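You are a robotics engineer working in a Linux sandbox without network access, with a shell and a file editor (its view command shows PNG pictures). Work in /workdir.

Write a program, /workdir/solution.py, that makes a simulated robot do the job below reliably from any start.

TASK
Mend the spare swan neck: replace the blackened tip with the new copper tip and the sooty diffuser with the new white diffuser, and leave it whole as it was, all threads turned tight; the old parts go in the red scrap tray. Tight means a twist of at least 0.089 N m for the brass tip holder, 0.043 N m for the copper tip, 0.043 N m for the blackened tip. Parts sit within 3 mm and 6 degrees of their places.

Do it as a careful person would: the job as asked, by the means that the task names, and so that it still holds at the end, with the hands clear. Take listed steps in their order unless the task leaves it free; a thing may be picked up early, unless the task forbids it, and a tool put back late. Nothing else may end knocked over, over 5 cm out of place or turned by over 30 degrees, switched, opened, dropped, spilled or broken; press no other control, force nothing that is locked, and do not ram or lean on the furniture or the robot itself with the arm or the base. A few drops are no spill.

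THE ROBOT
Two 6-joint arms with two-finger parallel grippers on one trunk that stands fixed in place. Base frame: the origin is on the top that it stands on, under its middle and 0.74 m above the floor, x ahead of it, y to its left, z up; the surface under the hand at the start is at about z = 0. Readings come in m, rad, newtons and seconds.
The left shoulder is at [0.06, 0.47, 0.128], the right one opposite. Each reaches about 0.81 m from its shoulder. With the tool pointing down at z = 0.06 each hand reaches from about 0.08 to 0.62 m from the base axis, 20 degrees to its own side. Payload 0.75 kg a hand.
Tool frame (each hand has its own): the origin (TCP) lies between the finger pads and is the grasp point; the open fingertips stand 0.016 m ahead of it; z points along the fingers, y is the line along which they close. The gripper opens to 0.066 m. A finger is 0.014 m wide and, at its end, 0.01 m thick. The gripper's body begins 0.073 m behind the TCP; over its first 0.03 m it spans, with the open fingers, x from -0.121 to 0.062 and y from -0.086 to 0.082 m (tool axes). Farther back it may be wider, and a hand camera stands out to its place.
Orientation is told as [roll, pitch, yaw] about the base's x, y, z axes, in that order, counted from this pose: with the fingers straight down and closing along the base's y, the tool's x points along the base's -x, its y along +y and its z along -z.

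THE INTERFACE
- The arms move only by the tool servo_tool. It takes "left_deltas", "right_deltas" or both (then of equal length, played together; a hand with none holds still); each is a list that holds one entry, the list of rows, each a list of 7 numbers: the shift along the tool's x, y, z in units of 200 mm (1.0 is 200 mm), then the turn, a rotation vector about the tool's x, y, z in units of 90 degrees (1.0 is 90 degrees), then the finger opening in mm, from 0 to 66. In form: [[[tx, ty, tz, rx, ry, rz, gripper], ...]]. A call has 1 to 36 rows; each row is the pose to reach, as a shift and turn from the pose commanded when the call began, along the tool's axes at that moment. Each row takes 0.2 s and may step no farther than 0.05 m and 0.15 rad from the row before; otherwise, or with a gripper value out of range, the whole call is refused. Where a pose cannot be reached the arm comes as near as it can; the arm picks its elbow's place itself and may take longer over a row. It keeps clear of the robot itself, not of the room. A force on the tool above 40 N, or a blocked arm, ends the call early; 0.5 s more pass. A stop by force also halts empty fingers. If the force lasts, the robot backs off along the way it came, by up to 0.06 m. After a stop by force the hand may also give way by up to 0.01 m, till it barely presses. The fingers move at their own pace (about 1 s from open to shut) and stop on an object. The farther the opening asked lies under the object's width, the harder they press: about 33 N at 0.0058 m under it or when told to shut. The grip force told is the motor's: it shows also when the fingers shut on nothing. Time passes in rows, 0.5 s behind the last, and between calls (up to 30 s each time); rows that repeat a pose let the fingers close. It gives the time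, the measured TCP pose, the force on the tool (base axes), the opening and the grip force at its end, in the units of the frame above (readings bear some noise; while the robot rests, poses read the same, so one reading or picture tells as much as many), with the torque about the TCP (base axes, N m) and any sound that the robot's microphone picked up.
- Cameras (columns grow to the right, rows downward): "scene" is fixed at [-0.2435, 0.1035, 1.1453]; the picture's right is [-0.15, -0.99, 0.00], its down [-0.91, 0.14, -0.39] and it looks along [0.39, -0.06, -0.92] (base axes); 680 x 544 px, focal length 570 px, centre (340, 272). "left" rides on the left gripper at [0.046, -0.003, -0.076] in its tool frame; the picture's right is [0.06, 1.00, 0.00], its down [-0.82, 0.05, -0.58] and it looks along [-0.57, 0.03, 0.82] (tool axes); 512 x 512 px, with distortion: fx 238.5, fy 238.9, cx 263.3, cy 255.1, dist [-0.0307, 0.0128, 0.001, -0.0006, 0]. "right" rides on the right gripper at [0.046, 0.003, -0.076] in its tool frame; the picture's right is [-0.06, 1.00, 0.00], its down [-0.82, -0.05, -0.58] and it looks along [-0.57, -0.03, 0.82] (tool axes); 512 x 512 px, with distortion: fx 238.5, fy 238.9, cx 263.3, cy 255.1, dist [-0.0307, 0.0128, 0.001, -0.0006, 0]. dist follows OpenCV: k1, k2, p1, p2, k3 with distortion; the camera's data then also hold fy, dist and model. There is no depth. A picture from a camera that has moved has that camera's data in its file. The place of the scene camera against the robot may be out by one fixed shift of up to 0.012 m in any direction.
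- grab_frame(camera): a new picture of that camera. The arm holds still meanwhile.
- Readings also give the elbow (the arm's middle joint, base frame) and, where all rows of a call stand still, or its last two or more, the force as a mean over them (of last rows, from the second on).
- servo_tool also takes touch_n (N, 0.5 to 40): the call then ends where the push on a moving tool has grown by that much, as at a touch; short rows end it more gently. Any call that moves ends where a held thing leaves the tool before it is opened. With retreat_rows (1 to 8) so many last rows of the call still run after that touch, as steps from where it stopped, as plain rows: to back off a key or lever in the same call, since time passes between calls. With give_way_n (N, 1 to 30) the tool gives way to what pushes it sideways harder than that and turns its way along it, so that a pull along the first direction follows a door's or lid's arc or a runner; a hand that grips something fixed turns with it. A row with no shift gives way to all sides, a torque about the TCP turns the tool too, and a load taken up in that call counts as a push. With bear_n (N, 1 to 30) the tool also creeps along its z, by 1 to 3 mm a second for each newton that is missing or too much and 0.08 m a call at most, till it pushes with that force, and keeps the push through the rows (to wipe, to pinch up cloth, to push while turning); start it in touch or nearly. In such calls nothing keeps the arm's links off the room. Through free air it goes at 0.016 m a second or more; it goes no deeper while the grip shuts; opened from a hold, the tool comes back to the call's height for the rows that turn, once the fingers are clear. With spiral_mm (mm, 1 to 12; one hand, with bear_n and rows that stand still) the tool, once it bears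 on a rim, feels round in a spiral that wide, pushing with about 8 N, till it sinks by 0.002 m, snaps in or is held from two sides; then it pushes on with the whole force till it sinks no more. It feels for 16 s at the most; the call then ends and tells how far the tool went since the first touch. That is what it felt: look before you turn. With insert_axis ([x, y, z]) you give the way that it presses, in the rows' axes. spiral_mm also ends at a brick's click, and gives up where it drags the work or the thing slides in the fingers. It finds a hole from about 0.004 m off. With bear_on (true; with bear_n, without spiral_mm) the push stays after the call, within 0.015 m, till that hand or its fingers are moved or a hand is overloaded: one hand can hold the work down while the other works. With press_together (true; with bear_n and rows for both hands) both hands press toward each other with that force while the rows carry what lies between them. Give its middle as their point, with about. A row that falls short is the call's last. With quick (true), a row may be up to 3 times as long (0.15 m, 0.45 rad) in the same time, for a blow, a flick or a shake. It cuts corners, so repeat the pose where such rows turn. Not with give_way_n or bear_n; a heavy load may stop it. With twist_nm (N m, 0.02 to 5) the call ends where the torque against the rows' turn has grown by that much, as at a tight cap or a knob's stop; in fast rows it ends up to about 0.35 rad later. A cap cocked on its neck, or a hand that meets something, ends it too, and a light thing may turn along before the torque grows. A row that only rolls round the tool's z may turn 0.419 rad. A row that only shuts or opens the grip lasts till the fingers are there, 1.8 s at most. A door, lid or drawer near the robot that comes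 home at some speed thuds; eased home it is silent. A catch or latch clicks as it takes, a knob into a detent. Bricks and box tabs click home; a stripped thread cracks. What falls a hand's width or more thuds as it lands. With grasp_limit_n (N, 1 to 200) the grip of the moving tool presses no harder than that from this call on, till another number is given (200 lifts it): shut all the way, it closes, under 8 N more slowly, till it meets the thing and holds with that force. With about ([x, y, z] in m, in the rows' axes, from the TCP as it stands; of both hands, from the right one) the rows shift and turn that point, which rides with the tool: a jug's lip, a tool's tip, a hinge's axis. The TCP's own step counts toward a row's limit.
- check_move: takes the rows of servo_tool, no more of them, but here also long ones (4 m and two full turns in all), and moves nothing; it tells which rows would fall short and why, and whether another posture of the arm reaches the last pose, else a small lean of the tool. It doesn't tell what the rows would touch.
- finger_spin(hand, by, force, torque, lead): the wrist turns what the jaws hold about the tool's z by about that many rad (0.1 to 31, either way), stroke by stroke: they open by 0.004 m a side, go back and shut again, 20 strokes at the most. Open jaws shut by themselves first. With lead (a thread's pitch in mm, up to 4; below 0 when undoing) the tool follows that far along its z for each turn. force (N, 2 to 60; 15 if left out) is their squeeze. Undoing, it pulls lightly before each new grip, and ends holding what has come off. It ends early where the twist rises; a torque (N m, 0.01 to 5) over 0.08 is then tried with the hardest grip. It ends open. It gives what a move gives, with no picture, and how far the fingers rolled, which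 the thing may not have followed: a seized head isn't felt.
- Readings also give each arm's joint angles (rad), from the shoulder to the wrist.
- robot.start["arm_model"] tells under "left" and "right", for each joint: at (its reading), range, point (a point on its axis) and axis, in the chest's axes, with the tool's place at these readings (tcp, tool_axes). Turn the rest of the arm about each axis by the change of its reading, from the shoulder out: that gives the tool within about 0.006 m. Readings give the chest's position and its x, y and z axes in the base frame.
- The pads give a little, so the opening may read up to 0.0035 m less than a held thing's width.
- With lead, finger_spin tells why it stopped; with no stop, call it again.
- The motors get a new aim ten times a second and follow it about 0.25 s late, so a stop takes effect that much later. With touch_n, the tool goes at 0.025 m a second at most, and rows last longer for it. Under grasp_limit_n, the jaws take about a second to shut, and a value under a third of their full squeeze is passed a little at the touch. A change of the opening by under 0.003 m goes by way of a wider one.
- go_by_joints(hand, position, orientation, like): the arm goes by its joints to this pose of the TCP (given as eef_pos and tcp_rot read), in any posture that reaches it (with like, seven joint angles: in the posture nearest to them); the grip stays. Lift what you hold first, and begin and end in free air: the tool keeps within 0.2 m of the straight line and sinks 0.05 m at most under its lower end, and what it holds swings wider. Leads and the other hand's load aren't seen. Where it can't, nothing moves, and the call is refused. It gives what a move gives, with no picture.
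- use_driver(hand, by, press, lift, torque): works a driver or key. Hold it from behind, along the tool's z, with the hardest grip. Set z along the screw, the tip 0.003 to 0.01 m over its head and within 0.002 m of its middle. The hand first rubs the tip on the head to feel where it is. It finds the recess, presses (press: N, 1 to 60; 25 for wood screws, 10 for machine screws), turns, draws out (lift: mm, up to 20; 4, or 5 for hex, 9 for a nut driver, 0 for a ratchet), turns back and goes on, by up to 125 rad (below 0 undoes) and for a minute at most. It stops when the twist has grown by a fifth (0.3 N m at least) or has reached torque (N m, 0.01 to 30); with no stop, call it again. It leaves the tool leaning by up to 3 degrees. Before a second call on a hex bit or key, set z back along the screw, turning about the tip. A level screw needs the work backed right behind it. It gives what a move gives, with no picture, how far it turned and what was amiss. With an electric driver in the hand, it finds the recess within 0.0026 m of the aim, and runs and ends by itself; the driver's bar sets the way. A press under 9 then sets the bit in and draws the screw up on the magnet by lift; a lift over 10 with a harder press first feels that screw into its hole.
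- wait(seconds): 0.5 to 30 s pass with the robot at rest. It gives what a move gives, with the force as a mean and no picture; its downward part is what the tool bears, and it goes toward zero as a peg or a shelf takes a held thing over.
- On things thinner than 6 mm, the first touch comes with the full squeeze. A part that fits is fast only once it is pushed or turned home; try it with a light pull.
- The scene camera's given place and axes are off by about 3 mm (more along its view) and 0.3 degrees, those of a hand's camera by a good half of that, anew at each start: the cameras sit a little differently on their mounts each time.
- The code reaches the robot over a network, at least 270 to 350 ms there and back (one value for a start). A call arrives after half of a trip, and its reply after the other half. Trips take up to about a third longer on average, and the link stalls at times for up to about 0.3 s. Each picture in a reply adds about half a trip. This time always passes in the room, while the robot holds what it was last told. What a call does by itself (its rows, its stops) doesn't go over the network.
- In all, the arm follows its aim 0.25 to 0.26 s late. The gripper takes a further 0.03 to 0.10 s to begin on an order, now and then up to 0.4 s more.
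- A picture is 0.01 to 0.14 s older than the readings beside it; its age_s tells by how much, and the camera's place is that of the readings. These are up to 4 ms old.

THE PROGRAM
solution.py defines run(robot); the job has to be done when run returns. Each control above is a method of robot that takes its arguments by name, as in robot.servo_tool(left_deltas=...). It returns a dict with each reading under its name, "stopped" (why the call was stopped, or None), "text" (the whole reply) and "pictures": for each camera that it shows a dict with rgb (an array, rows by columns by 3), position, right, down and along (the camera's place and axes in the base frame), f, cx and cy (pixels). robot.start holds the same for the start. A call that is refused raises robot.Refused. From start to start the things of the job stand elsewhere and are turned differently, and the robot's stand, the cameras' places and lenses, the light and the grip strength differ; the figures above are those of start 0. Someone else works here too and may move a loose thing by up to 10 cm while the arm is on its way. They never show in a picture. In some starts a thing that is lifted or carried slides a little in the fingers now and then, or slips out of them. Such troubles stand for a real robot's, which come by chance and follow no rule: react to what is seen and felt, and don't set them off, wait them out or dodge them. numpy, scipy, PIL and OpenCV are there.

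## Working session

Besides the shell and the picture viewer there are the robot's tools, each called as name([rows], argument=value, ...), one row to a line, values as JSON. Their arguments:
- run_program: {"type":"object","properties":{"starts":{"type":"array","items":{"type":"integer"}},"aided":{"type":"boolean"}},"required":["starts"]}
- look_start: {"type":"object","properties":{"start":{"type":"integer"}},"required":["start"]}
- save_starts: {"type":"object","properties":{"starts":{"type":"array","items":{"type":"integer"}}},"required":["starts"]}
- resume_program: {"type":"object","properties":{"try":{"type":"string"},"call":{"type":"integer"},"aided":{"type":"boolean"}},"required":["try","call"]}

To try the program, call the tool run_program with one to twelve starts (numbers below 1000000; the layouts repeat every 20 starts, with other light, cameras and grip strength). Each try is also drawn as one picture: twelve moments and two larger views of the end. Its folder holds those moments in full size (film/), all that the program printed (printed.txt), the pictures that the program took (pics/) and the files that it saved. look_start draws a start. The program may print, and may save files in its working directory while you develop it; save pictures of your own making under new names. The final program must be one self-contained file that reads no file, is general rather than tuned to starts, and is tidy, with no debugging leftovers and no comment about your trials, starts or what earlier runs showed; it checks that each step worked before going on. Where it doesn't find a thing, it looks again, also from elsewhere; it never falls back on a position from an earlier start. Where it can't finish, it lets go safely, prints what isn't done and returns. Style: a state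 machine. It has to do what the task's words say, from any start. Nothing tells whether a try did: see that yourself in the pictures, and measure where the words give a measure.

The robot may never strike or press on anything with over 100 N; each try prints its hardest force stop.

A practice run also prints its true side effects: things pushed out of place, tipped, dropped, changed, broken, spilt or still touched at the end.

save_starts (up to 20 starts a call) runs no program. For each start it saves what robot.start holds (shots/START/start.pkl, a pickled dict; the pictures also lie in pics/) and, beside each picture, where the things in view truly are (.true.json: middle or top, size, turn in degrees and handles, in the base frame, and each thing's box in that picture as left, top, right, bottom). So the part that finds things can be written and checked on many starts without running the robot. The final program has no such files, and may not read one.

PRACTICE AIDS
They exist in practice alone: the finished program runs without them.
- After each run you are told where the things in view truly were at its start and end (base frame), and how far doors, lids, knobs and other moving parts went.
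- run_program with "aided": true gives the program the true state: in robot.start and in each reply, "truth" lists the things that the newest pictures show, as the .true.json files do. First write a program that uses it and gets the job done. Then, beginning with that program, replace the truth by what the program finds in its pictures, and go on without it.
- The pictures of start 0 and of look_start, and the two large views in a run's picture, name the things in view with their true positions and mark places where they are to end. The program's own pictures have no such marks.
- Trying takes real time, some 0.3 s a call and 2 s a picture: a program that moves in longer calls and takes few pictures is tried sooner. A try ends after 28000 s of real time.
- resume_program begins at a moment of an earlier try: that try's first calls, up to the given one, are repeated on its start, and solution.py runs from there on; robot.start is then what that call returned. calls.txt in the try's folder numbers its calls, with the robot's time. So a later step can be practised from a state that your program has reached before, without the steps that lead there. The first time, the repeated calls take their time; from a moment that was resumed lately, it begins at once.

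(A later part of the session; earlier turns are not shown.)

```bash
cd /workdir; wc -l src/*.py; cat dev/build.py; ls; ls dev
```

```text
   86 src/a_geometry.py
  175 src/b_shapes.py
  260 src/c_view.py
   74 src/d_chain.py
  140 src/e_arm.py
   76 src/f_sight.py
   90 src/g_bench.py
  584 src/h_job.py
 1485 total
import glob,sys
src=''.join(open(f).read() for f in sorted(glob.glob('/workdir/src/*.py'))).rstrip()+'\n'
open('/workdir/dev/sol.py','w').write(src)
if len(sys.argv)>1:
    open('/workdir/solution.py','w').write(src+''.join(open(f).read() for f in sys.argv[1:] if f!='final'))
dev
pics
runs
shots
solution.py
src
start0
v
V.pkl
V2.pkl
V3.pkl
arm0.py
arm1.py
base.py
build.py
c2.py
cal0.pkl
cal1.pkl
cal2.pkl
cal_s2.pkl
calls.py
e1.py
e2.py
e3.py
e4.py
ed.py
f1.py
f2.py
f3.py
f4.py
f5.py
f6.py
f7.py
f8.py
f9.py
fing.pkl
fit.py
geo.py
h_job_old.txt
kin.py
layouts.pkl
ld.py
log.py
m1.py
mont.py
plot.py
rp.py
s2.py
sol.py
t1.py
t10.py
t11.py
t12.py
t13.py
t14.py
t15.py
t2.py
t20.py
t21.py
t22.py
t23.py
t24.py
t25.py
t26.py
t27.py
t28.py
t29.py
t3.py
t30.py
t31.py
t32.py
t33.py
t34.py
t35.py
t36.py
t37.py
t38.py
t39.py
t4.py
t40.py
t41.py
t42.py
t43.py
t44.py
t5.py
t6.py
t7.py
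t8.py
t9.py
vis.py
x1.py
x2.py
```

```bash
cd /workdir; cat src/h_job.py
```

```text
# --------------------------------------------------------------------------------------------- job

TRANSIT = .215  # fingertips and loads travel at this height, over everything that stands on the table
OPEN = .066
PATIENCE = 12  # setbacks that one step may have
LOOKOUTS = [(.16, -.19, 1.3), (.23, -.15, 1.2), (.16, -.27, -1.3), (.25, -.36, .6), (.27, -.5, 0), (.2, -.08, -1.3),
            (.4, -.45, 1.5), (.4, -.45, -1.5), (.15, -.02, 0), (.2, -.6, 1.3)]
PARKING = np.array([[.27, -.42, 0], [.27, -.54, 0], [.39, -.47, 0], [.37, -.6, 0]])
SLANT, SLANT_ROLL = .9, 2.3  # the lean and the roll at which a part that lies on the last of these spots is taken


class Job:
    """The state machine. Each state is a method that does one thing, checks it and returns the next state."""

    def __init__(self, robot):
        self.robot, self.arm, self.bench = robot, Arm(robot), Bench()
        self.sight, bench = Sight(self.arm), self.bench
        self.plan = [(bench.shroud, self.park, 'take the shroud off'),
                     (bench.holder, self.secure, 'tighten the holder, so that it stays when the tip is undone'),
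                     (bench.old_tip, self.scrap, 'scrap the blackened tip'),
                     (bench.holder, self.park, 'take the holder off'),
                     (bench.old_diffuser, self.scrap, 'scrap the sooty diffuser'),
                     (bench.new_diffuser, self.mount, 'fit the white diffuser'),
                     (bench.holder, self.mount, 'screw the holder on'),
                     (bench.new_tip, self.mount, 'screw the copper tip in'),
                     (bench.shroud, self.mount, 'push the shroud on')]
        self.part, self.goal, _ = self.plan[0]
        self.setbacks, self.grips = 0, []  # of the present step
        self.surveyed = False

    def run(self):
        state = self.survey
        while state:
            try:
                state = state()
            except (Trouble, self.robot.Refused, np.linalg.LinAlgError) as trouble:
                print(f'{state.__name__}: {trouble}')
                if isinstance(trouble, Slipped):
                    self.let_slip()
                self.setbacks += 1
                state = self.recover if self.setbacks <= PATIENCE + 3 else None
        if self.plan:
            print('Not done:', '; '.join(words for _, _, words in self.plan))

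    # ---- moves

    def transit_height(self):
        clear = max(TRANSIT, self.bench.summit() + .015) if self.surveyed else TRANSIT
        return clear + max(.016, self.part.place[2, 3] if self.part.site == HELD else 0)

    def above(self, point, height):
        """The point at this height that is the nearest within easy reach."""
        shoulder = self.arm.chain.shoulder
        outward = (point - shoulder) * [1, 1, 0]
        reach = np.clip(norm(outward), .19, .65 if height < .16 else .5)
        return shoulder * [1, 1, 0] + unit(outward) * reach + UP * height

    def route(self, target):
        """The way to a target: up to the transit height, across and down."""
        arm, height = self.arm, self.transit_height()
        start, end = arm.tool[:3, 3], arm.chain.true_pose(target)[:3, 3]
        if norm((end - start)[:2]) < .02 and abs(target[5] - arm.joints[5]) < .3:
            return [target]
        way = [arm.stance(self.above(start, height), arm.joints[5])] if start[2] < height - .005 else []
        if end[2] < height - .005:
            way.append(arm.stance(self.above(end, height), target[5]))
        return way + [target]

    def travel(self, target):
        for joints in self.route(target):
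            sinks = self.arm.chain.true_pose(joints)[2, 3] < self.arm.tool[2, 3] - .05
            self.arm.glide(joints, .012 if sinks and self.part.site == HELD else .03)

    def room_along(self, targets, opening):
        """The least room that the hand has on a way through these targets."""
        path = targets[:1] + [joints for leg in zip(targets, targets[1:]) for joints in self.arm.line(*leg, .02)]
        return min(self.bench.room(self.arm.chain.true_pose(joints), opening, self.part) for joints in path)

    def lower(self, target, spare=.005):
        """Sinks slowly to a little beyond the target, so that it presses lightly on what it meets.
        Gives how far above the target it stands."""
        arm = self.arm
        arm.glide(arm.offset(target, -UP * spare), .001, touch_n=20)
        return arm.tool[2, 3] - arm.chain.true_pose(target)[2, 3]

    def set_down(self, target):
        """Sinks in small steps till the held part's foot holds the hand back."""
        arm, level = self.arm, self.arm.chain.true_pose(target)[2, 3]
        arm.settle(arm.offset(target, UP * .006), strict=False)
        for height in np.arange(.0045, -.007, -.0015):
            arm.glide(arm.offset(target, UP * height), touch_n=20)
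            if arm.tool[2, 3] - level - height > .0022:
                break

    def upright_lean(self):
        """The lean of the fingers at which the held part is upright."""
        return np.arctan2(-self.part.place[0, 2], -self.part.place[2, 2])

    def carrying(self, point, roll, tipped=0.):
        """The stance that has the held part's foot at a point, upright or tipped by an angle."""
        return self.arm.stance(point, roll, self.upright_lean() + tipped, self.part.place[:3, 3])

    def close(self):
        part, arm = self.part, self.arm
        arm.fingers(0)
        if abs(arm.width - part.width) > .0028:
            raise Trouble(f'the fingers have not closed on the {part.name}')
        arm.least_width = part.width - .004

    def regrip(self, angle):
        """Takes the part anew with the wrist turned, and centred on the neck, which may have crept."""
        arm, part = self.arm, self.part
        arm.fingers(part.width + .02)
        arm.roll(angle, rate=.4)
        self.track_neck()
        target = arm.stance(self.bench.neck[:3, 3] + UP * (part.level + part.grip), arm.joints[5])
        if norm((arm.chain.true_pose(target) - arm.tool)[:2, 3]) > .0009:
            arm.settle(target)
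        self.close()

    def let_go(self, site):
        part, arm = self.part, self.arm
        arm.relax()
        if part.site == HELD:
            part.place = arm.tool @ part.place
        part.site = site
        arm.fingers(part.width + (.011 if site == SCRAPPED else .02))

    def let_slip(self):
        self.arm.least_width = 0.
        if self.part.site == HELD:
            self.part.site, self.part.place = LOST, self.arm.tool @ self.part.place

    def comes_away(self):
        """Pulls lightly at the gripped part, and tells whether it follows."""
        arm = self.arm
        command, start = arm.command, arm.tool[2, 3]
        arm.glide(arm.offset(arm.joints, UP * .004), .001)
        if arm.tool[2, 3] - start > .002:
            return True
        arm.play([command] * 2)
        return False

    def tighten(self):
        """Turns the gripped part in small steps till it bears its twist. False where the wrist runs out first."""
        arm, part, twists = self.arm, self.part, [0.]
        while arm.joints[5] < 2.8:
            step = 0. if twists[-1] > part.twist else .05 if twists[-1] > .04 else .14
            arm.roll(step, -part.pitch * step / FULL_TURN, rate=.07)
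            twists.append(arm.reply['right_wrist_torque'][2])
            if min(twists[-2:]) > part.twist or sum(twists[-10:]) / 10 > .8 * part.twist:
                return True
        return False

    # ---- looks

    def look(self):
        """Takes a picture. A held part is measured in it, and then left out of account."""
        view, part = self.sight.look(), self.part
        if part.site == HELD:
            held = view.tool @ part.place
            place, share = locate([view], part.shape, held, (.002, 0, .004))
            slid, slid_share = locate([view], part.shape, held @ pose(-UP * .012), (.002, 0, .018))
            if max(share, slid_share - .1) > .4:
                part.place = inv(view.tool) @ (place if share > slid_share - .1 else slid)
            view.cover_shape(view.eye(view.tool @ part.place), part.shape)
        return view

    def look_from(self, point, roll=0., lean=0.):
        self.travel(self.arm.stance(point, roll, lean))
        return self.look()

    def lookouts(self):
        return (self.look_from(np.array([x, y, .27]), roll) for x, y, roll in LOOKOUTS)

    def seek(self, box, rough, views):
        """Finds a box near a place: in these views, or else from the lookouts, whose views are added."""
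        reach, tilt = (.13, 0) if self.surveyed else (.22, .1)
        for view in itertools.chain(list(views), self.lookouts()):
            if view not in views:
                views.append(view)
            place = spot_box(view, box, rough * [1, 1, 0], reach, tilt)
            if place is not None:
                return place
        raise Trouble('the neck, the board or the tray is not to be seen')

    def find_neck(self, roll, height):
        """Looks down on the neck from this height, and seeks it anew if its plate is not where it was."""
        bench = self.bench
        for _ in range(3):
            view = self.look_from(bench.neck[:3, 3] * [1, 1, 0] + UP * height, roll)
            plate, share = refit_box(view, PLATE, bench.neck)
            if share > .6:
                bench.neck = plate
                return view
            bench.neck = self.seek(PLATE, bench.neck[:3, 3], [view])
        raise Trouble('the neck is not to be seen')

    def track_neck(self):
        """Measures the place of the neck's axis from close by."""
        view, bench = self.look(), self.bench
        place, share = locate([view], bench.stack(), bench.neck, (.006, .006, 0))
        plate, plate_share = refit_box(view, PLATE, place)
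        if share < .33 or plate_share < .5 or norm((plate - place)[:3, 3]) > .0028:
            raise Trouble('the neck has moved')
        bench.neck = pose(place[:3, 3], plate[:3, :3])

    def shows_on_neck(self):
        """Looks from two sides whether the part is on the neck, and measures its level."""
        part, bench = self.part, self.bench
        views = [self.find_neck(roll, part.entry + part.shape.top + .025) for roll in (1.2, -1.2)]
        middle, half = (part.entry + part.seat) / 2, (part.entry - part.seat) / 2
        place, share = locate(views, part.shape, shifted(bench.neck, UP * middle), (.002, .002, half + .003))
        if share > .45:
            part.level = place[2, 3] - bench.neck[2, 3]
        return share > .45

    def look_at_tray(self):
        """Finds the tray, and measures how much of its floor is covered."""
        tray = self.bench.tray[:3, 3]
        point = np.array([np.clip(tray[0] + .03, .2, .24), min(tray[1] - .15, .03), .25])
        views = [self.look_from(point, self.arm.azimuth(point) - np.arctan2(*(tray - point)[1::-1]), .6)]
        self.bench.tray = self.seek(TRAY, tray, views)
        return covered_area(views[-1], self.bench.tray)

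    def has_reached_tray(self):
        area = self.look_at_tray()
        grown, self.bench.scrap_area = area - self.bench.scrap_area, area
        return grown > .0001

    def candidates(self, part, view, postures):
        """Poses at which a picture seems to show a loose part, the likeliest first."""
        bench = self.bench
        board = spot_box(view, BOARD, bench.board[:3, 3] * [1, 1, 0], .12)
        if board is not None and norm((board - bench.board)[:2, 3]) > .004:
            bench.board = pose(np.r_[board[:2, 3], bench.board[2, 3]], board[:3, :3])
        tiles = bench.tiles()
        found = [result for some in postures for result in scan(view, part.shape, part.colour, tiles, some)]
        return [place for place, share in sorted(found, key=lambda result: -result[1]) if share > .52]

    def confirm(self, place):
        """Looks closely from two sides whether the part is at this place, and measures its pose."""
        arm, part, views = self.arm, self.part, []
        middle = apply(place, UP * part.shape.top / 2)
        for height in (.14, .19, .24, .28):
            stances = [arm.stance(self.above(middle, height), roll) for roll in (1., -1.)]
            if self.room_along([arm.offset(stances[0], UP * .1), *stances], OPEN) > .01:
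                break
        self.travel(stances[0])
        views.append(self.look())
        arm.glide(stances[1])
        views.append(self.look())
        place, share = refine(views, part.shape, place, .01)
        found = share > .55 and apply(place, part.shape.hull)[:, 2].min() > self.bench.board[2, 3] - .007
        if found:
            part.site, part.place = LOOSE, place
        return found

    def search(self):
        """Searches the table for the part, standing or lying: first round its last place, then everywhere."""
        part, tried = self.part, []
        postures = [np.eye(4)], [part.shape.lying(yaw) for yaw in np.arange(15) * np.pi / 15]
        last = self.above(np.minimum(part.place[:3, 3], [.3, -.05, 0]), .26)
        for view in itertools.chain((self.look_from(last, roll) for roll in (1.2, -1.2)), self.lookouts()):
            for place in self.candidates(part, view, postures)[:2]:
                if all(norm((place - other)[:3, 3]) > .012 or place[:3, 2] @ other[:3, 2] < .8 for other in tried):
                    tried.append(place)
                    if self.confirm(place):
                        return
        raise Trouble(f'the {part.name} is not to be seen')

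    # ---- grips

    def rolls(self, near):
        """Rolls of the hand for gripping the upright part, the nearest first. The holder is taken by its flats."""
        place, rolls = self.bench.place(self.part), span(2.7, .3)
        if self.part is self.bench.holder:
            flat = (self.arm.azimuth(place[:3, 3]) - np.arctan2(place[1, 0], place[0, 0])) % (np.pi / 3)
            rolls = flat + np.arange(-3, 3) * np.pi / 3
        return sorted((roll for roll in rolls if abs(roll) < 2.85), key=lambda roll: abs(roll - near))

    def standing_grips(self):
        """Stances that take the standing part, each with its drawback."""
        part = self.part
        heights = part.grip + np.array([0, .006, .012] if part.shape is TIP else [0])
        for roll, lean, aside, height in grid(self.rolls(0), [0, -.2, -.35, -.5], [0, .0045, -.0045], heights):
            cost = abs(roll) * (1 - 30 * lean) - 20 * lean + 1500 * abs(aside) + 1000 * (height - part.grip)
            yield cost, self.arm.stance(apply(part.place, UP * (height - .011)), roll, lean, (aside, 0, .011))

    def lying_grips(self):
        """Stances that take the lying part: at a slant from its top end, or else from above."""
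        arm, part, shape = self.arm, self.part, self.part.shape

        def stance(along, heading, lean, bank=0.):
            point = apply(part.place, UP * along) + UP * (.017 - shape.radius + .03 * abs(bank))
            roll = (arm.azimuth(point) - np.arctan2(heading[1], heading[0]) + np.pi) % FULL_TURN - np.pi
            return arm.stance(point, np.clip(roll, -2.95, 2.95), lean, bank=bank)

        if self.goal != self.scrap:
            yield 0, stance(max(part.grip - .005, .026), -part.place[:3, 2], SLANT)
        banks = [0, .25, -.25] if shape is SHROUD else [0]
        for way, share, lean, bank in grid([1, -1], [.5, .25, .65], [0, .3, -.3], banks):
            cost = 5 + 8 * abs(share - .5) + 5 * abs(lean) + 15 * abs(bank)
            yield cost, stance(share * shape.top, way * part.place[:3, 2], lean, bank)

    def choose_grip(self, opening):
        """The best stance for taking the loose part that the arm reaches with some leeway toward its shoulder,
        and one that hovers over it. Grips that have been tried count as worse."""
        arm, part, options = self.arm, self.part, []
        top = apply(part.place, part.shape.hull)[:, 2].max()
        for cost, grip in self.standing_grips() if is_upright(part.place) else self.lying_grips():
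            tool = arm.chain.true_pose(grip)
            room = self.bench.room(tool, opening, part)
            if room > -.005 and abs(grip[3]) < 1.3 and grip[4] > .2 and abs(grip[5]) < 3:
                cost += np.interp(room, [-.005, 0, .005], [50, 12, 0])
                cost += 4 * sum(norm(grip - old) < .1 for old in self.grips)
                options.append((cost, grip, top + .026 - tool[2, 3]))
        inward = .006 * unit((arm.chain.shoulder - part.place[:3, 3]) * [1, 1, 0])
        for _, grip, rise in sorted(options, key=lambda option: option[0]):
            hover = arm.backed(grip, rise)
            way = [*self.route(hover), grip]
            nearer = [arm.offset(joints, inward) for joints in (grip, arm.backed(grip, rise / 2), hover)]
            if self.room_along(way[-3:], opening) > -.005 and arm.reaches(*way, *nearer):
                self.grips.append(grip)
                return grip, hover
        raise Trouble(f'the hand cannot get at the {part.name}')

    # ---- states

    def survey(self):
        """Calibrates the arm and finds everything that the job needs."""
        arm, sight, bench = self.arm, self.sight, self.bench
        arm.fingers(.012)
        narrow = next(self.lookouts())
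        arm.fingers(OPEN)
        views = [self.look()]
        sight.find_mount([narrow, *views])
        sight.aim(views[0])
        neck = self.seek(PLATE, np.array([.2, -.1, 0]), views)
        board = self.seek(BOARD, np.array([.15, -.25, 0]), views)
        for place, height, roll, lean, back in ((neck, .26, 2.3, 0, 0), (neck, .26, 1.2, .3, .07), (neck, .26, 0, 0, 0),
                                                (neck, .26, -2.3, 0, 0), (neck, .26, -1.2, .3, .07),
                                                (neck, .25, 0, .4, .12), (board, .25, 0, -.3, -.07)):
            heading = turn(UP * (arm.azimuth(place[:3, 3]) - roll))[:, 0]
            views.append(self.look_from(self.above(place[:3, 3] - back * heading, height), roll, lean))
        low = .16 if norm((neck - board)[:2, 3]) > .14 else .25
        for roll in (1.5, -1.5):
            arm.glide(arm.stance(self.above(board[:3, 3], low), roll))
            views.append(self.look())
        bench.neck, bench.board = sight.calibrate(views, neck, board)
        bench.leaflet = spot_leaflet(views)
        trays = [spot_box(view, TRAY, np.array([.15, .15, 0]), .15) for view in views]
        trays = [place for place in trays if place is not None] or [self.seek(TRAY, np.array([.15, .15, 0]), [])]
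        bench.tray = min(trays, key=lambda place: sum(norm((place - other)[:2, 3]) for other in trays))
        for part in (bench.new_diffuser, bench.new_tip):
            found = (place for view in views[::-1] for place in self.candidates(part, view, [[np.eye(4)]]))
            part.place = next(found, bench.board)
        if BOARD.distance(apply(inv(bench.board), bench.new_tip.place[:3, 3])) < .02:
            self.plan.insert(0, (bench.new_tip, self.park, 'move the copper tip, which the board could knock over'))
        self.surveyed = True
        return self.take_up

    def find(self):
        """Finds the part whose turn it is."""
        part = self.part
        if self.setbacks > PATIENCE:
            return self.withdraw
        self.arm.fingers(.05)
        if part.site == LOST or part.site == ON_NECK and self.setbacks:
            if self.shows_on_neck():
                part.site = ON_NECK
            elif part.site == LOST and self.goal == self.scrap and self.has_reached_tray():
                part.site = SCRAPPED
                return self.next_step
        if part.site == ON_NECK:
            return self.grip_mounted
        if part.site == LOST or not self.confirm(part.place):
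            self.search()
        return self.grip_loose

    def grip_mounted(self):
        arm, part, bench = self.arm, self.part, self.bench
        self.find_neck(0, self.transit_height())
        roll = self.rolls(0 if self.goal == self.secure or not part.pitch else 2.4 if part.shape is TIP else 2.1)[0]
        arm.fingers(part.width + .022)
        arm.glide(arm.stance(bench.neck[:3, 3] * [1, 1, 0] + UP * (bench.summit() + .022), roll))
        self.track_neck()
        arm.settle(arm.stance(bench.neck[:3, 3] + UP * (part.level + part.grip), roll))
        self.close()
        return self.secure if self.goal == self.secure else self.unscrew if part.pitch else self.lift

    def grip_loose(self):
        arm, part = self.arm, self.part
        opening = part.width + .016
        grip, hover = self.choose_grip(opening)
        arm.fingers(opening)
        self.travel(hover)
        reach = (.004, .004, 0) if is_upright(part.place) else (0, .004, .004)
        place, share = locate([self.look()], part.shape, part.place, reach)
        if share < .4:
            raise Trouble(f'the {part.name} has moved')
        shift, part.place = (place - part.place)[:3, 3], place
        arm.settle(arm.offset(grip, shift), strict=False)
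        self.close()
        return self.lift

    def secure(self):
        if not self.tighten():
            raise Trouble('the holder does not get tight')
        self.let_go(ON_NECK)
        return self.next_step

    def unscrew(self):
        arm, part = self.arm, self.part
        stroke = FULL_TURN * (3 / 4 if part.shape is TIP else 2 / 3)
        rise = part.pitch * stroke / FULL_TURN
        while part.level < part.entry + 3 * part.pitch:
            arm.roll(-stroke, rise)
            part.level += rise
            if part.level > part.entry + .3 * part.pitch and self.comes_away():
                return self.lift
            self.regrip(stroke)
        raise Trouble(f'the {part.name} does not come loose')

    def lift(self):
        """Lifts the gripped part clear, and sees how it sits in the fingers."""
        arm, part, bench = self.arm, self.part, self.bench
        mounted, level = part.site == ON_NECK, bench.place(part)[2, 3]
        held = pose([0, 0, part.grip], FINGERS_DOWN) if mounted else inv(arm.tool) @ part.place
        part.site, part.place = HELD, held
        part.place = pose(held[:3, 3] * [1, 0, 1], turn([0, self.upright_lean(), 0]) @ FINGERS_DOWN)
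        arm.rise(.014, .002)
        arm.rise(max(bench.summit() + .012 - (arm.tool @ part.place)[2, 3], .005) if mounted else .012)
        self.look()
        if (arm.tool @ part.place)[2, 3] < level + .005:
            self.let_go(LOST)
            raise Trouble(f'the {part.name} has stayed behind')
        return self.deliver

    def deliver(self):
        """A part that is to go on the neck but sits badly in the fingers is first put down and taken anew."""
        foot = self.part.place[:3, 3]
        askew = abs(self.upright_lean()) > .04 or abs(foot[0]) > .002 or not -.004 < foot[2] - self.part.grip < .007
        return self.park if askew and self.goal == self.mount else self.goal

    def park(self):
        """Stands the held part on a free spot of the table. One that lies across the fingers is laid down
        the right way round to be taken at a slant."""
        arm, part, bench = self.arm, self.part, self.bench
        spots, roll, tipped = bench.ground(PARKING), 0., 0.
        if abs(self.upright_lean()) > 1:
            tipped = -np.sign(self.upright_lean()) * np.pi / 2
            spots, roll = spots[-1:] + UP * part.shape.radius, SLANT_ROLL - np.pi * (tipped < 0)
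        spot = spots[np.minimum(bench.distance(spots), .1).argmax()]
        self.travel(self.carrying(spot + UP * .02, roll, tipped))
        self.look()
        self.set_down(self.carrying(spot, roll, tipped))
        self.let_go(LOOSE)
        arm.rise(apply(part.place, part.shape.hull)[:, 2].max() + .03 - arm.tool[2, 3])
        if tipped:
            self.setbacks += 1
            return self.find
        place, share = locate([self.look()], part.shape, part.place, (.004, .004, 0))
        if share < .4:
            raise Trouble(f'the {part.name} does not stand where it was put')
        part.place = place
        return self.next_step if self.goal == self.park else self.find

    def scrap(self):
        """Lays the held part in the tray."""
        arm, part, bench = self.arm, self.part, self.bench
        bench.scrap_area = self.look_at_tray()
        along = bench.tray[:3, 0] * np.sign(bench.tray[1, 0])
        spot = bench.tray[:3, 3] + along * (.018 if part.shape is TIP else -.02) + UP * .004
        points = np.r_[apply(part.place, part.shape.hull), grid([-.007, .007], [0], [.016])]
        for lean, roll in grid([.5, .35, .65, .2, .8], [0, -.3, -.6]):
            down = arm.stance(spot, roll, lean, apply(part.place, UP * part.shape.top / 3))
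            down = arm.offset(down, UP * (spot[2] - apply(arm.chain.true_pose(down), points)[:, 2].min()))
            over = arm.offset(down, UP * .12)
            if self.room_along([arm.joints, over, arm.offset(down, UP * .04)], part.width) > 0 and arm.reaches(over, down):
                break
        else:
            raise Trouble('the tray is out of reach')
        back = arm.joints
        arm.glide(over)
        view = self.look()
        around = spot + grid(span(.02, .005), span(.02, .005), [0])
        if sample(view.mask(is_red), view.project(view.camera, around)).mean() < .6:
            arm.glide(back)
            raise Trouble('the tray has moved')
        arm.glide(arm.offset(down, UP * .012), .012)
        self.lower(down, .009)
        self.let_go(LOST)
        arm.glide(over)
        arm.glide(back)
        if not self.has_reached_tray():
            raise Trouble(f'the {part.name} does not show in the tray')
        part.site = SCRAPPED
        return self.next_step

    def mount(self):
        """Sets the held part on the neck."""
        arm, part, bench = self.arm, self.part, self.bench
        roll = -2.7 if part.pitch else 0.

        def at(level):
            return self.carrying(bench.neck[:3, 3] + UP * level, roll)

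        self.find_neck(roll, self.transit_height())
        for level in [bench.summit() + .012] + [part.entry + .004] * (part is not bench.shroud):
            arm.settle(at(level))
            self.track_neck()
        if self.deliver() != self.mount:
            return self.park
        arm.settle(at(part.entry + .003), .004)
        part.level = part.entry if part.pitch else part.seat + .02 * (part is bench.shroud)
        if self.lower(at(part.level)) > .003:
            raise Trouble(f'the {part.name} does not go on')
        part.site = ON_NECK
        if part.pitch:
            return self.screw
        if part is bench.shroud:
            arm.glide(at(part.seat - .005), .001, touch_n=35)
        part.level = part.seat
        self.let_go(ON_NECK)
        return self.check

    def screw(self):
        arm, part = self.arm, self.part
        turned = 2.7 - arm.joints[5]
        arm.roll(turned, twist_nm=.12)
        arm.relax()
        if self.comes_away():
            part.site = HELD
            raise Trouble(f'the thread of the {part.name} has not caught')
        while turned < 6.5 * FULL_TURN:
            part.level = max(part.entry - part.pitch * turned / FULL_TURN, part.seat)
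            self.regrip(-np.pi / 3 * np.floor((arm.joints[5] + 2.8) / (np.pi / 3)))
            start = arm.joints[5]
            quick = min(2.7 - start, 3.3 * FULL_TURN - turned)
            ran = quick <= 0 or arm.roll(quick, -part.pitch * quick / FULL_TURN, twist_nm=.12)
            if (not ran or start + quick < 2.69) and self.tighten():
                self.let_go(ON_NECK)
                return self.check
            turned += arm.joints[5] - start
        raise Trouble(f'the {part.name} does not get tight')

    def check(self):
        """Measures whether the part is home."""
        part = self.part
        if not self.shows_on_neck() or part.level - part.seat > .0017:
            raise Trouble(f'the {part.name} is not home')
        part.level = part.seat
        return self.next_step

    def next_step(self):
        print('Done:', self.plan.pop(0)[2])
        return self.take_up if self.plan else self.withdraw

    def take_up(self):
        (self.part, self.goal, _), self.setbacks, self.grips = self.plan[0], 0, []
        return self.find

    def recover(self):
        """Gets the hand clear and takes the step up again. Every other time, and when giving up, a held
        part is first put down."""
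        arm, part = self.arm, self.part
        arm.relax()
        if part.site != HELD:
            arm.fingers(min(max(arm.width, part.width) + .012, OPEN))
        arm.rise(.02, .004)
        if arm.tool[2, 3] < .15:
            arm.glide(arm.offset(arm.joints, self.above(arm.tool[:3, 3], .15) - arm.tool[:3, 3]), .015)
        if part.site == HELD:
            return self.deliver if self.setbacks % 2 and self.setbacks <= PATIENCE else self.park
        return self.survey if not self.surveyed and self.setbacks <= PATIENCE else self.find

    def withdraw(self):
        self.arm.fingers(.05)
        self.travel(self.arm.stance(np.array([.3, -.4, .28])))


def run(robot):
    Job(robot).run()
```

```bash
cd /workdir; cat src/a_geometry.py src/b_shapes.py
```

```text
"""Mend the spare swan neck: a new diffuser and a new tip go in, the old ones into the scrap tray.

The right arm does all the work. It first calibrates itself on the neck's base plate and the spares
board, finds every part by fitting its outline to the hand camera's pictures, and then runs through
the states of `Job`. Lengths are in metres, angles in radians, poses are 4 x 4 matrices.
"""
import itertools

import cv2
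import numpy as np
from scipy.spatial.transform import Rotation

# ---------------------------------------------------------------------------------------- geometry

inv = np.linalg.inv
norm = np.linalg.norm
UP = np.array([0., 0., 1.])
FINGERS_DOWN = np.diag([-1., 1., -1.])


def pose(position=(0, 0, 0), rotation=None):
    matrix = np.eye(4)
    matrix[:3, 3] = position
    if rotation is not None:
        matrix[:3, :3] = rotation
    return matrix


def turn(vector):
    return cv2.Rodrigues(np.array(vector, float))[0]


def turn_between(start, end):
    """The rotation vector, in the outer axes, that takes one orientation to another."""
    return Rotation.from_matrix(end[:3, :3] @ start[:3, :3].T).as_rotvec()


def nudge(six):
    return pose(six[:3], turn(six[3:]))


def on_table(x, y, yaw=0.):
    return pose([x, y, 0], turn(UP * yaw))


def shifted(matrix, shift):
    return pose(matrix[:3, 3] + shift, matrix[:3, :3])


def apply(matrix, points):
    return np.asarray(points) @ matrix[:3, :3].T + matrix[:3, 3]


def unit(vectors):
    return vectors / (norm(vectors, axis=-1, keepdims=True) + 1e-12)


def is_upright(place):
    return place[2, 2] > .9


def squared_up(axes):
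    left, _, right = np.linalg.svd(np.array(axes, float).T)
    return left @ right


def grid(*axes):
    return np.stack(np.meshgrid(*axes, indexing='ij'), -1).reshape(-1, len(axes))


def span(half, step):
    return np.arange(-round(half / step), round(half / step) + 1) * step


def robust_fit(residuals, start, spread, mean=0., rounds=5, scale=.4):
    """Gauss-Newton with Cauchy weights on pixel residuals and a Gaussian prior on the unknowns."""
    x, spread = np.array(start, float), np.array(spread, float)
    for _ in range(rounds):
        errors = residuals(x)
        slopes = np.stack([residuals(x + step * 1e-4) - errors for step in np.diag(spread)], 1) * 1e4
        weights = 1 / (1 + (errors / scale) ** 2)
        normal = slopes.T @ (slopes * weights[:, None]) + np.eye(len(x))
        x -= spread * np.linalg.solve(normal, slopes.T @ (errors * weights) + (x - mean) / spread)
    return x


# ------------------------------------------------------------------------------------------ shapes
# A shape tells the edges that an eye at a given place sees: points, tangents and outward directions.
# `tint` is the mix of red, green and blue that rises from the shape to its surroundings, if one does.


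class Box:
    def __init__(self, low, high, tint=None, colour=None):
        self.low, self.high, self.tint, self.colour = np.array(low), np.array(high), tint, colour
        self.middle = np.r_[(self.low + self.high)[:2] / 2, self.high[2]]

    def distance(self, points):
        return np.maximum(self.low - points, points - self.high).max(-1)

    def edges(self, eye):
        found = []
        for along in range(3):
            a, b = (along + 1) % 3, (along + 2) % 3
            for sign_a, sign_b in grid([-1, 1], [-1, 1]):
                outward = np.eye(3)[a] * sign_a + np.eye(3)[b] * sign_b
                corner = np.where(outward > 0, self.high, self.low)
                facing = (eye - corner) * outward > 0
                if facing[a] != facing[b]:
                    steps = np.arange(.003, (self.high - self.low)[along] - .002, .0025)[:, None]
                    tangent = np.eye(3)[along]
                    found.append(np.broadcast_arrays(corner + steps * tangent, tangent, outward))
        return np.concatenate(found, 1)


class Lathe:
    """A turned shape about z. `profile` lists (radius, height) in mm, up the outside and down the
    bore; `rims` are the corners that show as edges and `walls` the stretches whose outline does."""
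    tint = None

    def __init__(self, profile, rims, walls):
        self.profile, self.rims, self.walls = np.array(profile) / 1000, rims, walls
        self.radius, self.top = self.profile.max(0)
        self.bounds = Box([-self.radius, -self.radius, 0], [self.radius, self.radius, self.top])
        self.hull = np.r_[self.hoop(1, 0), self.hoop(1, self.top)]
        self.body = np.r_[self.hoop(.6, .4 * self.top), self.hoop(.75, .9 * self.top)]

    def hoop(self, share, height):
        angles = np.linspace(0, 2 * np.pi, 12, endpoint=False)
        return share * self.radius * np.stack([np.cos(angles), np.sin(angles), 0 * angles], 1) + height * UP

    def flanks(self, eye):
        """Points that show just beside the shape, to its left and right."""
        side, height = grid([-1, 1], [.1, .3, .5, .7, .9]).T[..., None]
        return side * unit(np.cross(UP, eye)) * (self.radius + .005) + height * self.top * UP

    def lying(self, yaw):
        """Its pose on its side, with its middle over the origin and its top toward `yaw`."""
        return pose(UP * self.radius, turn(UP * yaw)) @ pose([-self.top / 2, 0, 0], turn([0, np.pi / 2, 0]))

    def edges(self, eye):
        found = []
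        for radius, height in self.profile[list(self.rims)]:
            angles = np.linspace(0, 2 * np.pi, int(max(12, radius / .0002)), endpoint=False)
            radial = np.stack([np.cos(angles), np.sin(angles), 0 * angles], 1)
            found.append([radius * radial + height * UP, np.cross(UP, radial), radial])
        for wall in self.walls:
            (r0, z0), (r1, z1) = self.profile[wall:wall + 2]
            taper = (r1 - r0) / (z1 - z0)
            cosine = (r0 + taper * (eye[2] - z0)) / max(norm(eye[:2]), 1e-6)
            for side in (-1, 1) if abs(cosine) < .9 else ():
                angle = np.arctan2(eye[1], eye[0]) + side * np.arccos(cosine)
                radial = np.array([np.cos(angle), np.sin(angle), 0])
                tangent = taper * radial + UP
                steps = np.arange(.001, z1 - z0, .002)[:, None]
                found.append(np.broadcast_arrays(r0 * radial + z0 * UP + steps * tangent, tangent, radial))
        found = np.concatenate(found, 1)
        return found[:, ~self.hides(found[0], eye)]

    def hides(self, points, eye, margin=-.0001):
        """Whether the line of sight to each point passes through the shape's material."""
        sight = points[:, None] + unit(eye - points)[:, None] * np.geomspace(.001, .2, 40)[:, None]
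        radius, height = norm(sight[..., :2], axis=-1) - margin, sight[..., 2]
        inside = np.zeros(radius.shape, bool)
        for (r0, z0), (r1, z1) in zip(self.profile, np.roll(self.profile, -1, 0)):
            if z0 != z1:
                crossed = (height > z0) != (height > z1)
                inside ^= crossed & (radius < r0 + (height - z0) * (r1 - r0) / (z1 - z0))
        return inside.any(1)


class Stack:
    """Turned shapes on one axis, each with the height of its foot."""
    tint = None

    def __init__(self, *layers):
        self.layers = layers
        self.top = max(shape.top + height for shape, height in layers)

    def edges(self, eye):
        found = []
        for shape, height in self.layers:
            edges = shape.edges(eye - UP * height)
            edges[0] += UP * height
            hidden = np.zeros(edges.shape[1], bool)
            for other, level in self.layers:
                if other is not shape:
                    hidden |= other.hides(edges[0] - UP * level, eye - UP * level)
            found.append(edges[:, ~hidden])
        return np.concatenate(found, 1)


class Fingers:
    """The outline of both fingers as the hand camera sees it, in the tool frame."""
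    tint = (1, 1, 1)
    corners = np.array([[15.6, 18.4, -18.], [9.45, 0., 17.25], [-.77, -.12, 16.95], [-17.7, 4.6, -29.25]]) / 1000

    def __init__(self, opening):
        self.sides = [(self.corners + [0, opening / 2, 0]) * [1, sign, 1] for sign in (-1, 1)]

    def edges(self, eye):
        found = []
        for side, sign in zip(self.sides, (-1, 1)):
            outwards = [[1, 0, 1], [0, -sign, 0], [0, -sign, 0]]
            for start, end, outward, count in zip(side, side[1:], outwards, (16, 8, 16)):
                steps = np.linspace(.15, .85, count)[:, None]
                found.append(np.broadcast_arrays(start + steps * (end - start), end - start, outward))
        return np.concatenate(found, 1)


def is_blue(red, green, blue):
    return (blue > 1.3 * red) & (blue > 1.13 * green) & (blue > .17)


def is_wood(red, green, blue):
    return (red > 1.3 * blue) & (green > 1.15 * blue) & (green > .72 * red) & (red > .15)


def is_red(red, green, blue):
    return (red > 2 * green) & (green < 1.3 * blue) & (red > .2)


def is_copper(red, green, blue):
    return (red > 1.28 * green) & (green > 1.1 * blue) & (red > .18)


def is_brass(red, green, blue):
    return (red > 1.1 * green) & (green > 1.5 * blue)


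def is_dark(red, green, blue):
    return red + green + blue < 1.35


def is_white(red, green, blue):
    return (red < 1.15 * blue) & (green > 1.06)


def is_warm(red, green, blue):
    return (red > 1.03 * blue) & (red < 1.2 * blue) & (green > .35)


PLATE = Box([-.095, -.055, .004], [.055, .055, .0195], (2, 0, -1), is_blue)
BOARD = Box([-.0606, -.0407, .003], [.0606, .0407, .019], (-1, 0, 1.7), is_wood)
TRAY = Box([-.063, -.0485, .001], [.063, .0485, .028], (-.7, 1, 0), is_red)
ABOVE_PLATE = np.r_[grid([-.075, -.0625, -.05], [-.012, 0, .012], [.04, .055]),
                    grid([-.03, -.015], [0], [.045]), grid([0], [0], np.arange(.08, .15, .01))]
ROUND_PLATE = np.r_[grid([-.105, .065], span(.06, .015), [.01]), grid(span(.08, .016) - .02, [-.065, .065], [.01])]

CLAMP = Box([-.11, -.028, 0], [-.035, .028, .062])
TUBE = Box([-.045, -.014, 0], [.014, .014, .128])
LEAFLET = Box([0, -.212, -.05], [.3, .212, .3])

NECK = Lathe([(13.3, 103.5), (13.8, 111.5), (10.5, 112), (10.6, 128.3), (4, 128.3), (3.9, 149), (3.2, 150), (0, 150),
              (0, 103.5)], rims=(0, 1, 2, 3, 6), walls=(0, 2, 4))
DIFFUSER = Lathe([(9.9, 0), (9.85, 16), (4.6, 15.8), (4.6, 0)], rims=(0, 1, 2), walls=(0,))
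HOLDER = Lathe([(7, 0), (7, 8), (8, 8), (8, 18), (7, 18), (6.75, 26.2), (3.5, 25.7), (3.5, 0)],
               rims=(0, 5, 6), walls=(0, 4))
TIP = Lathe([(3, 0), (3, 6), (5, 6), (4.85, 25), (3.2, 30), (0, 30), (0, 0)], rims=(0, 2, 4), walls=(0, 2, 3))
SHROUD = Lathe([(13.8, 0), (14, 59), (11.1, 84), (8.5, 84), (11, 59), (11, 0)], rims=(0, 2, 3), walls=(0, 1))
```

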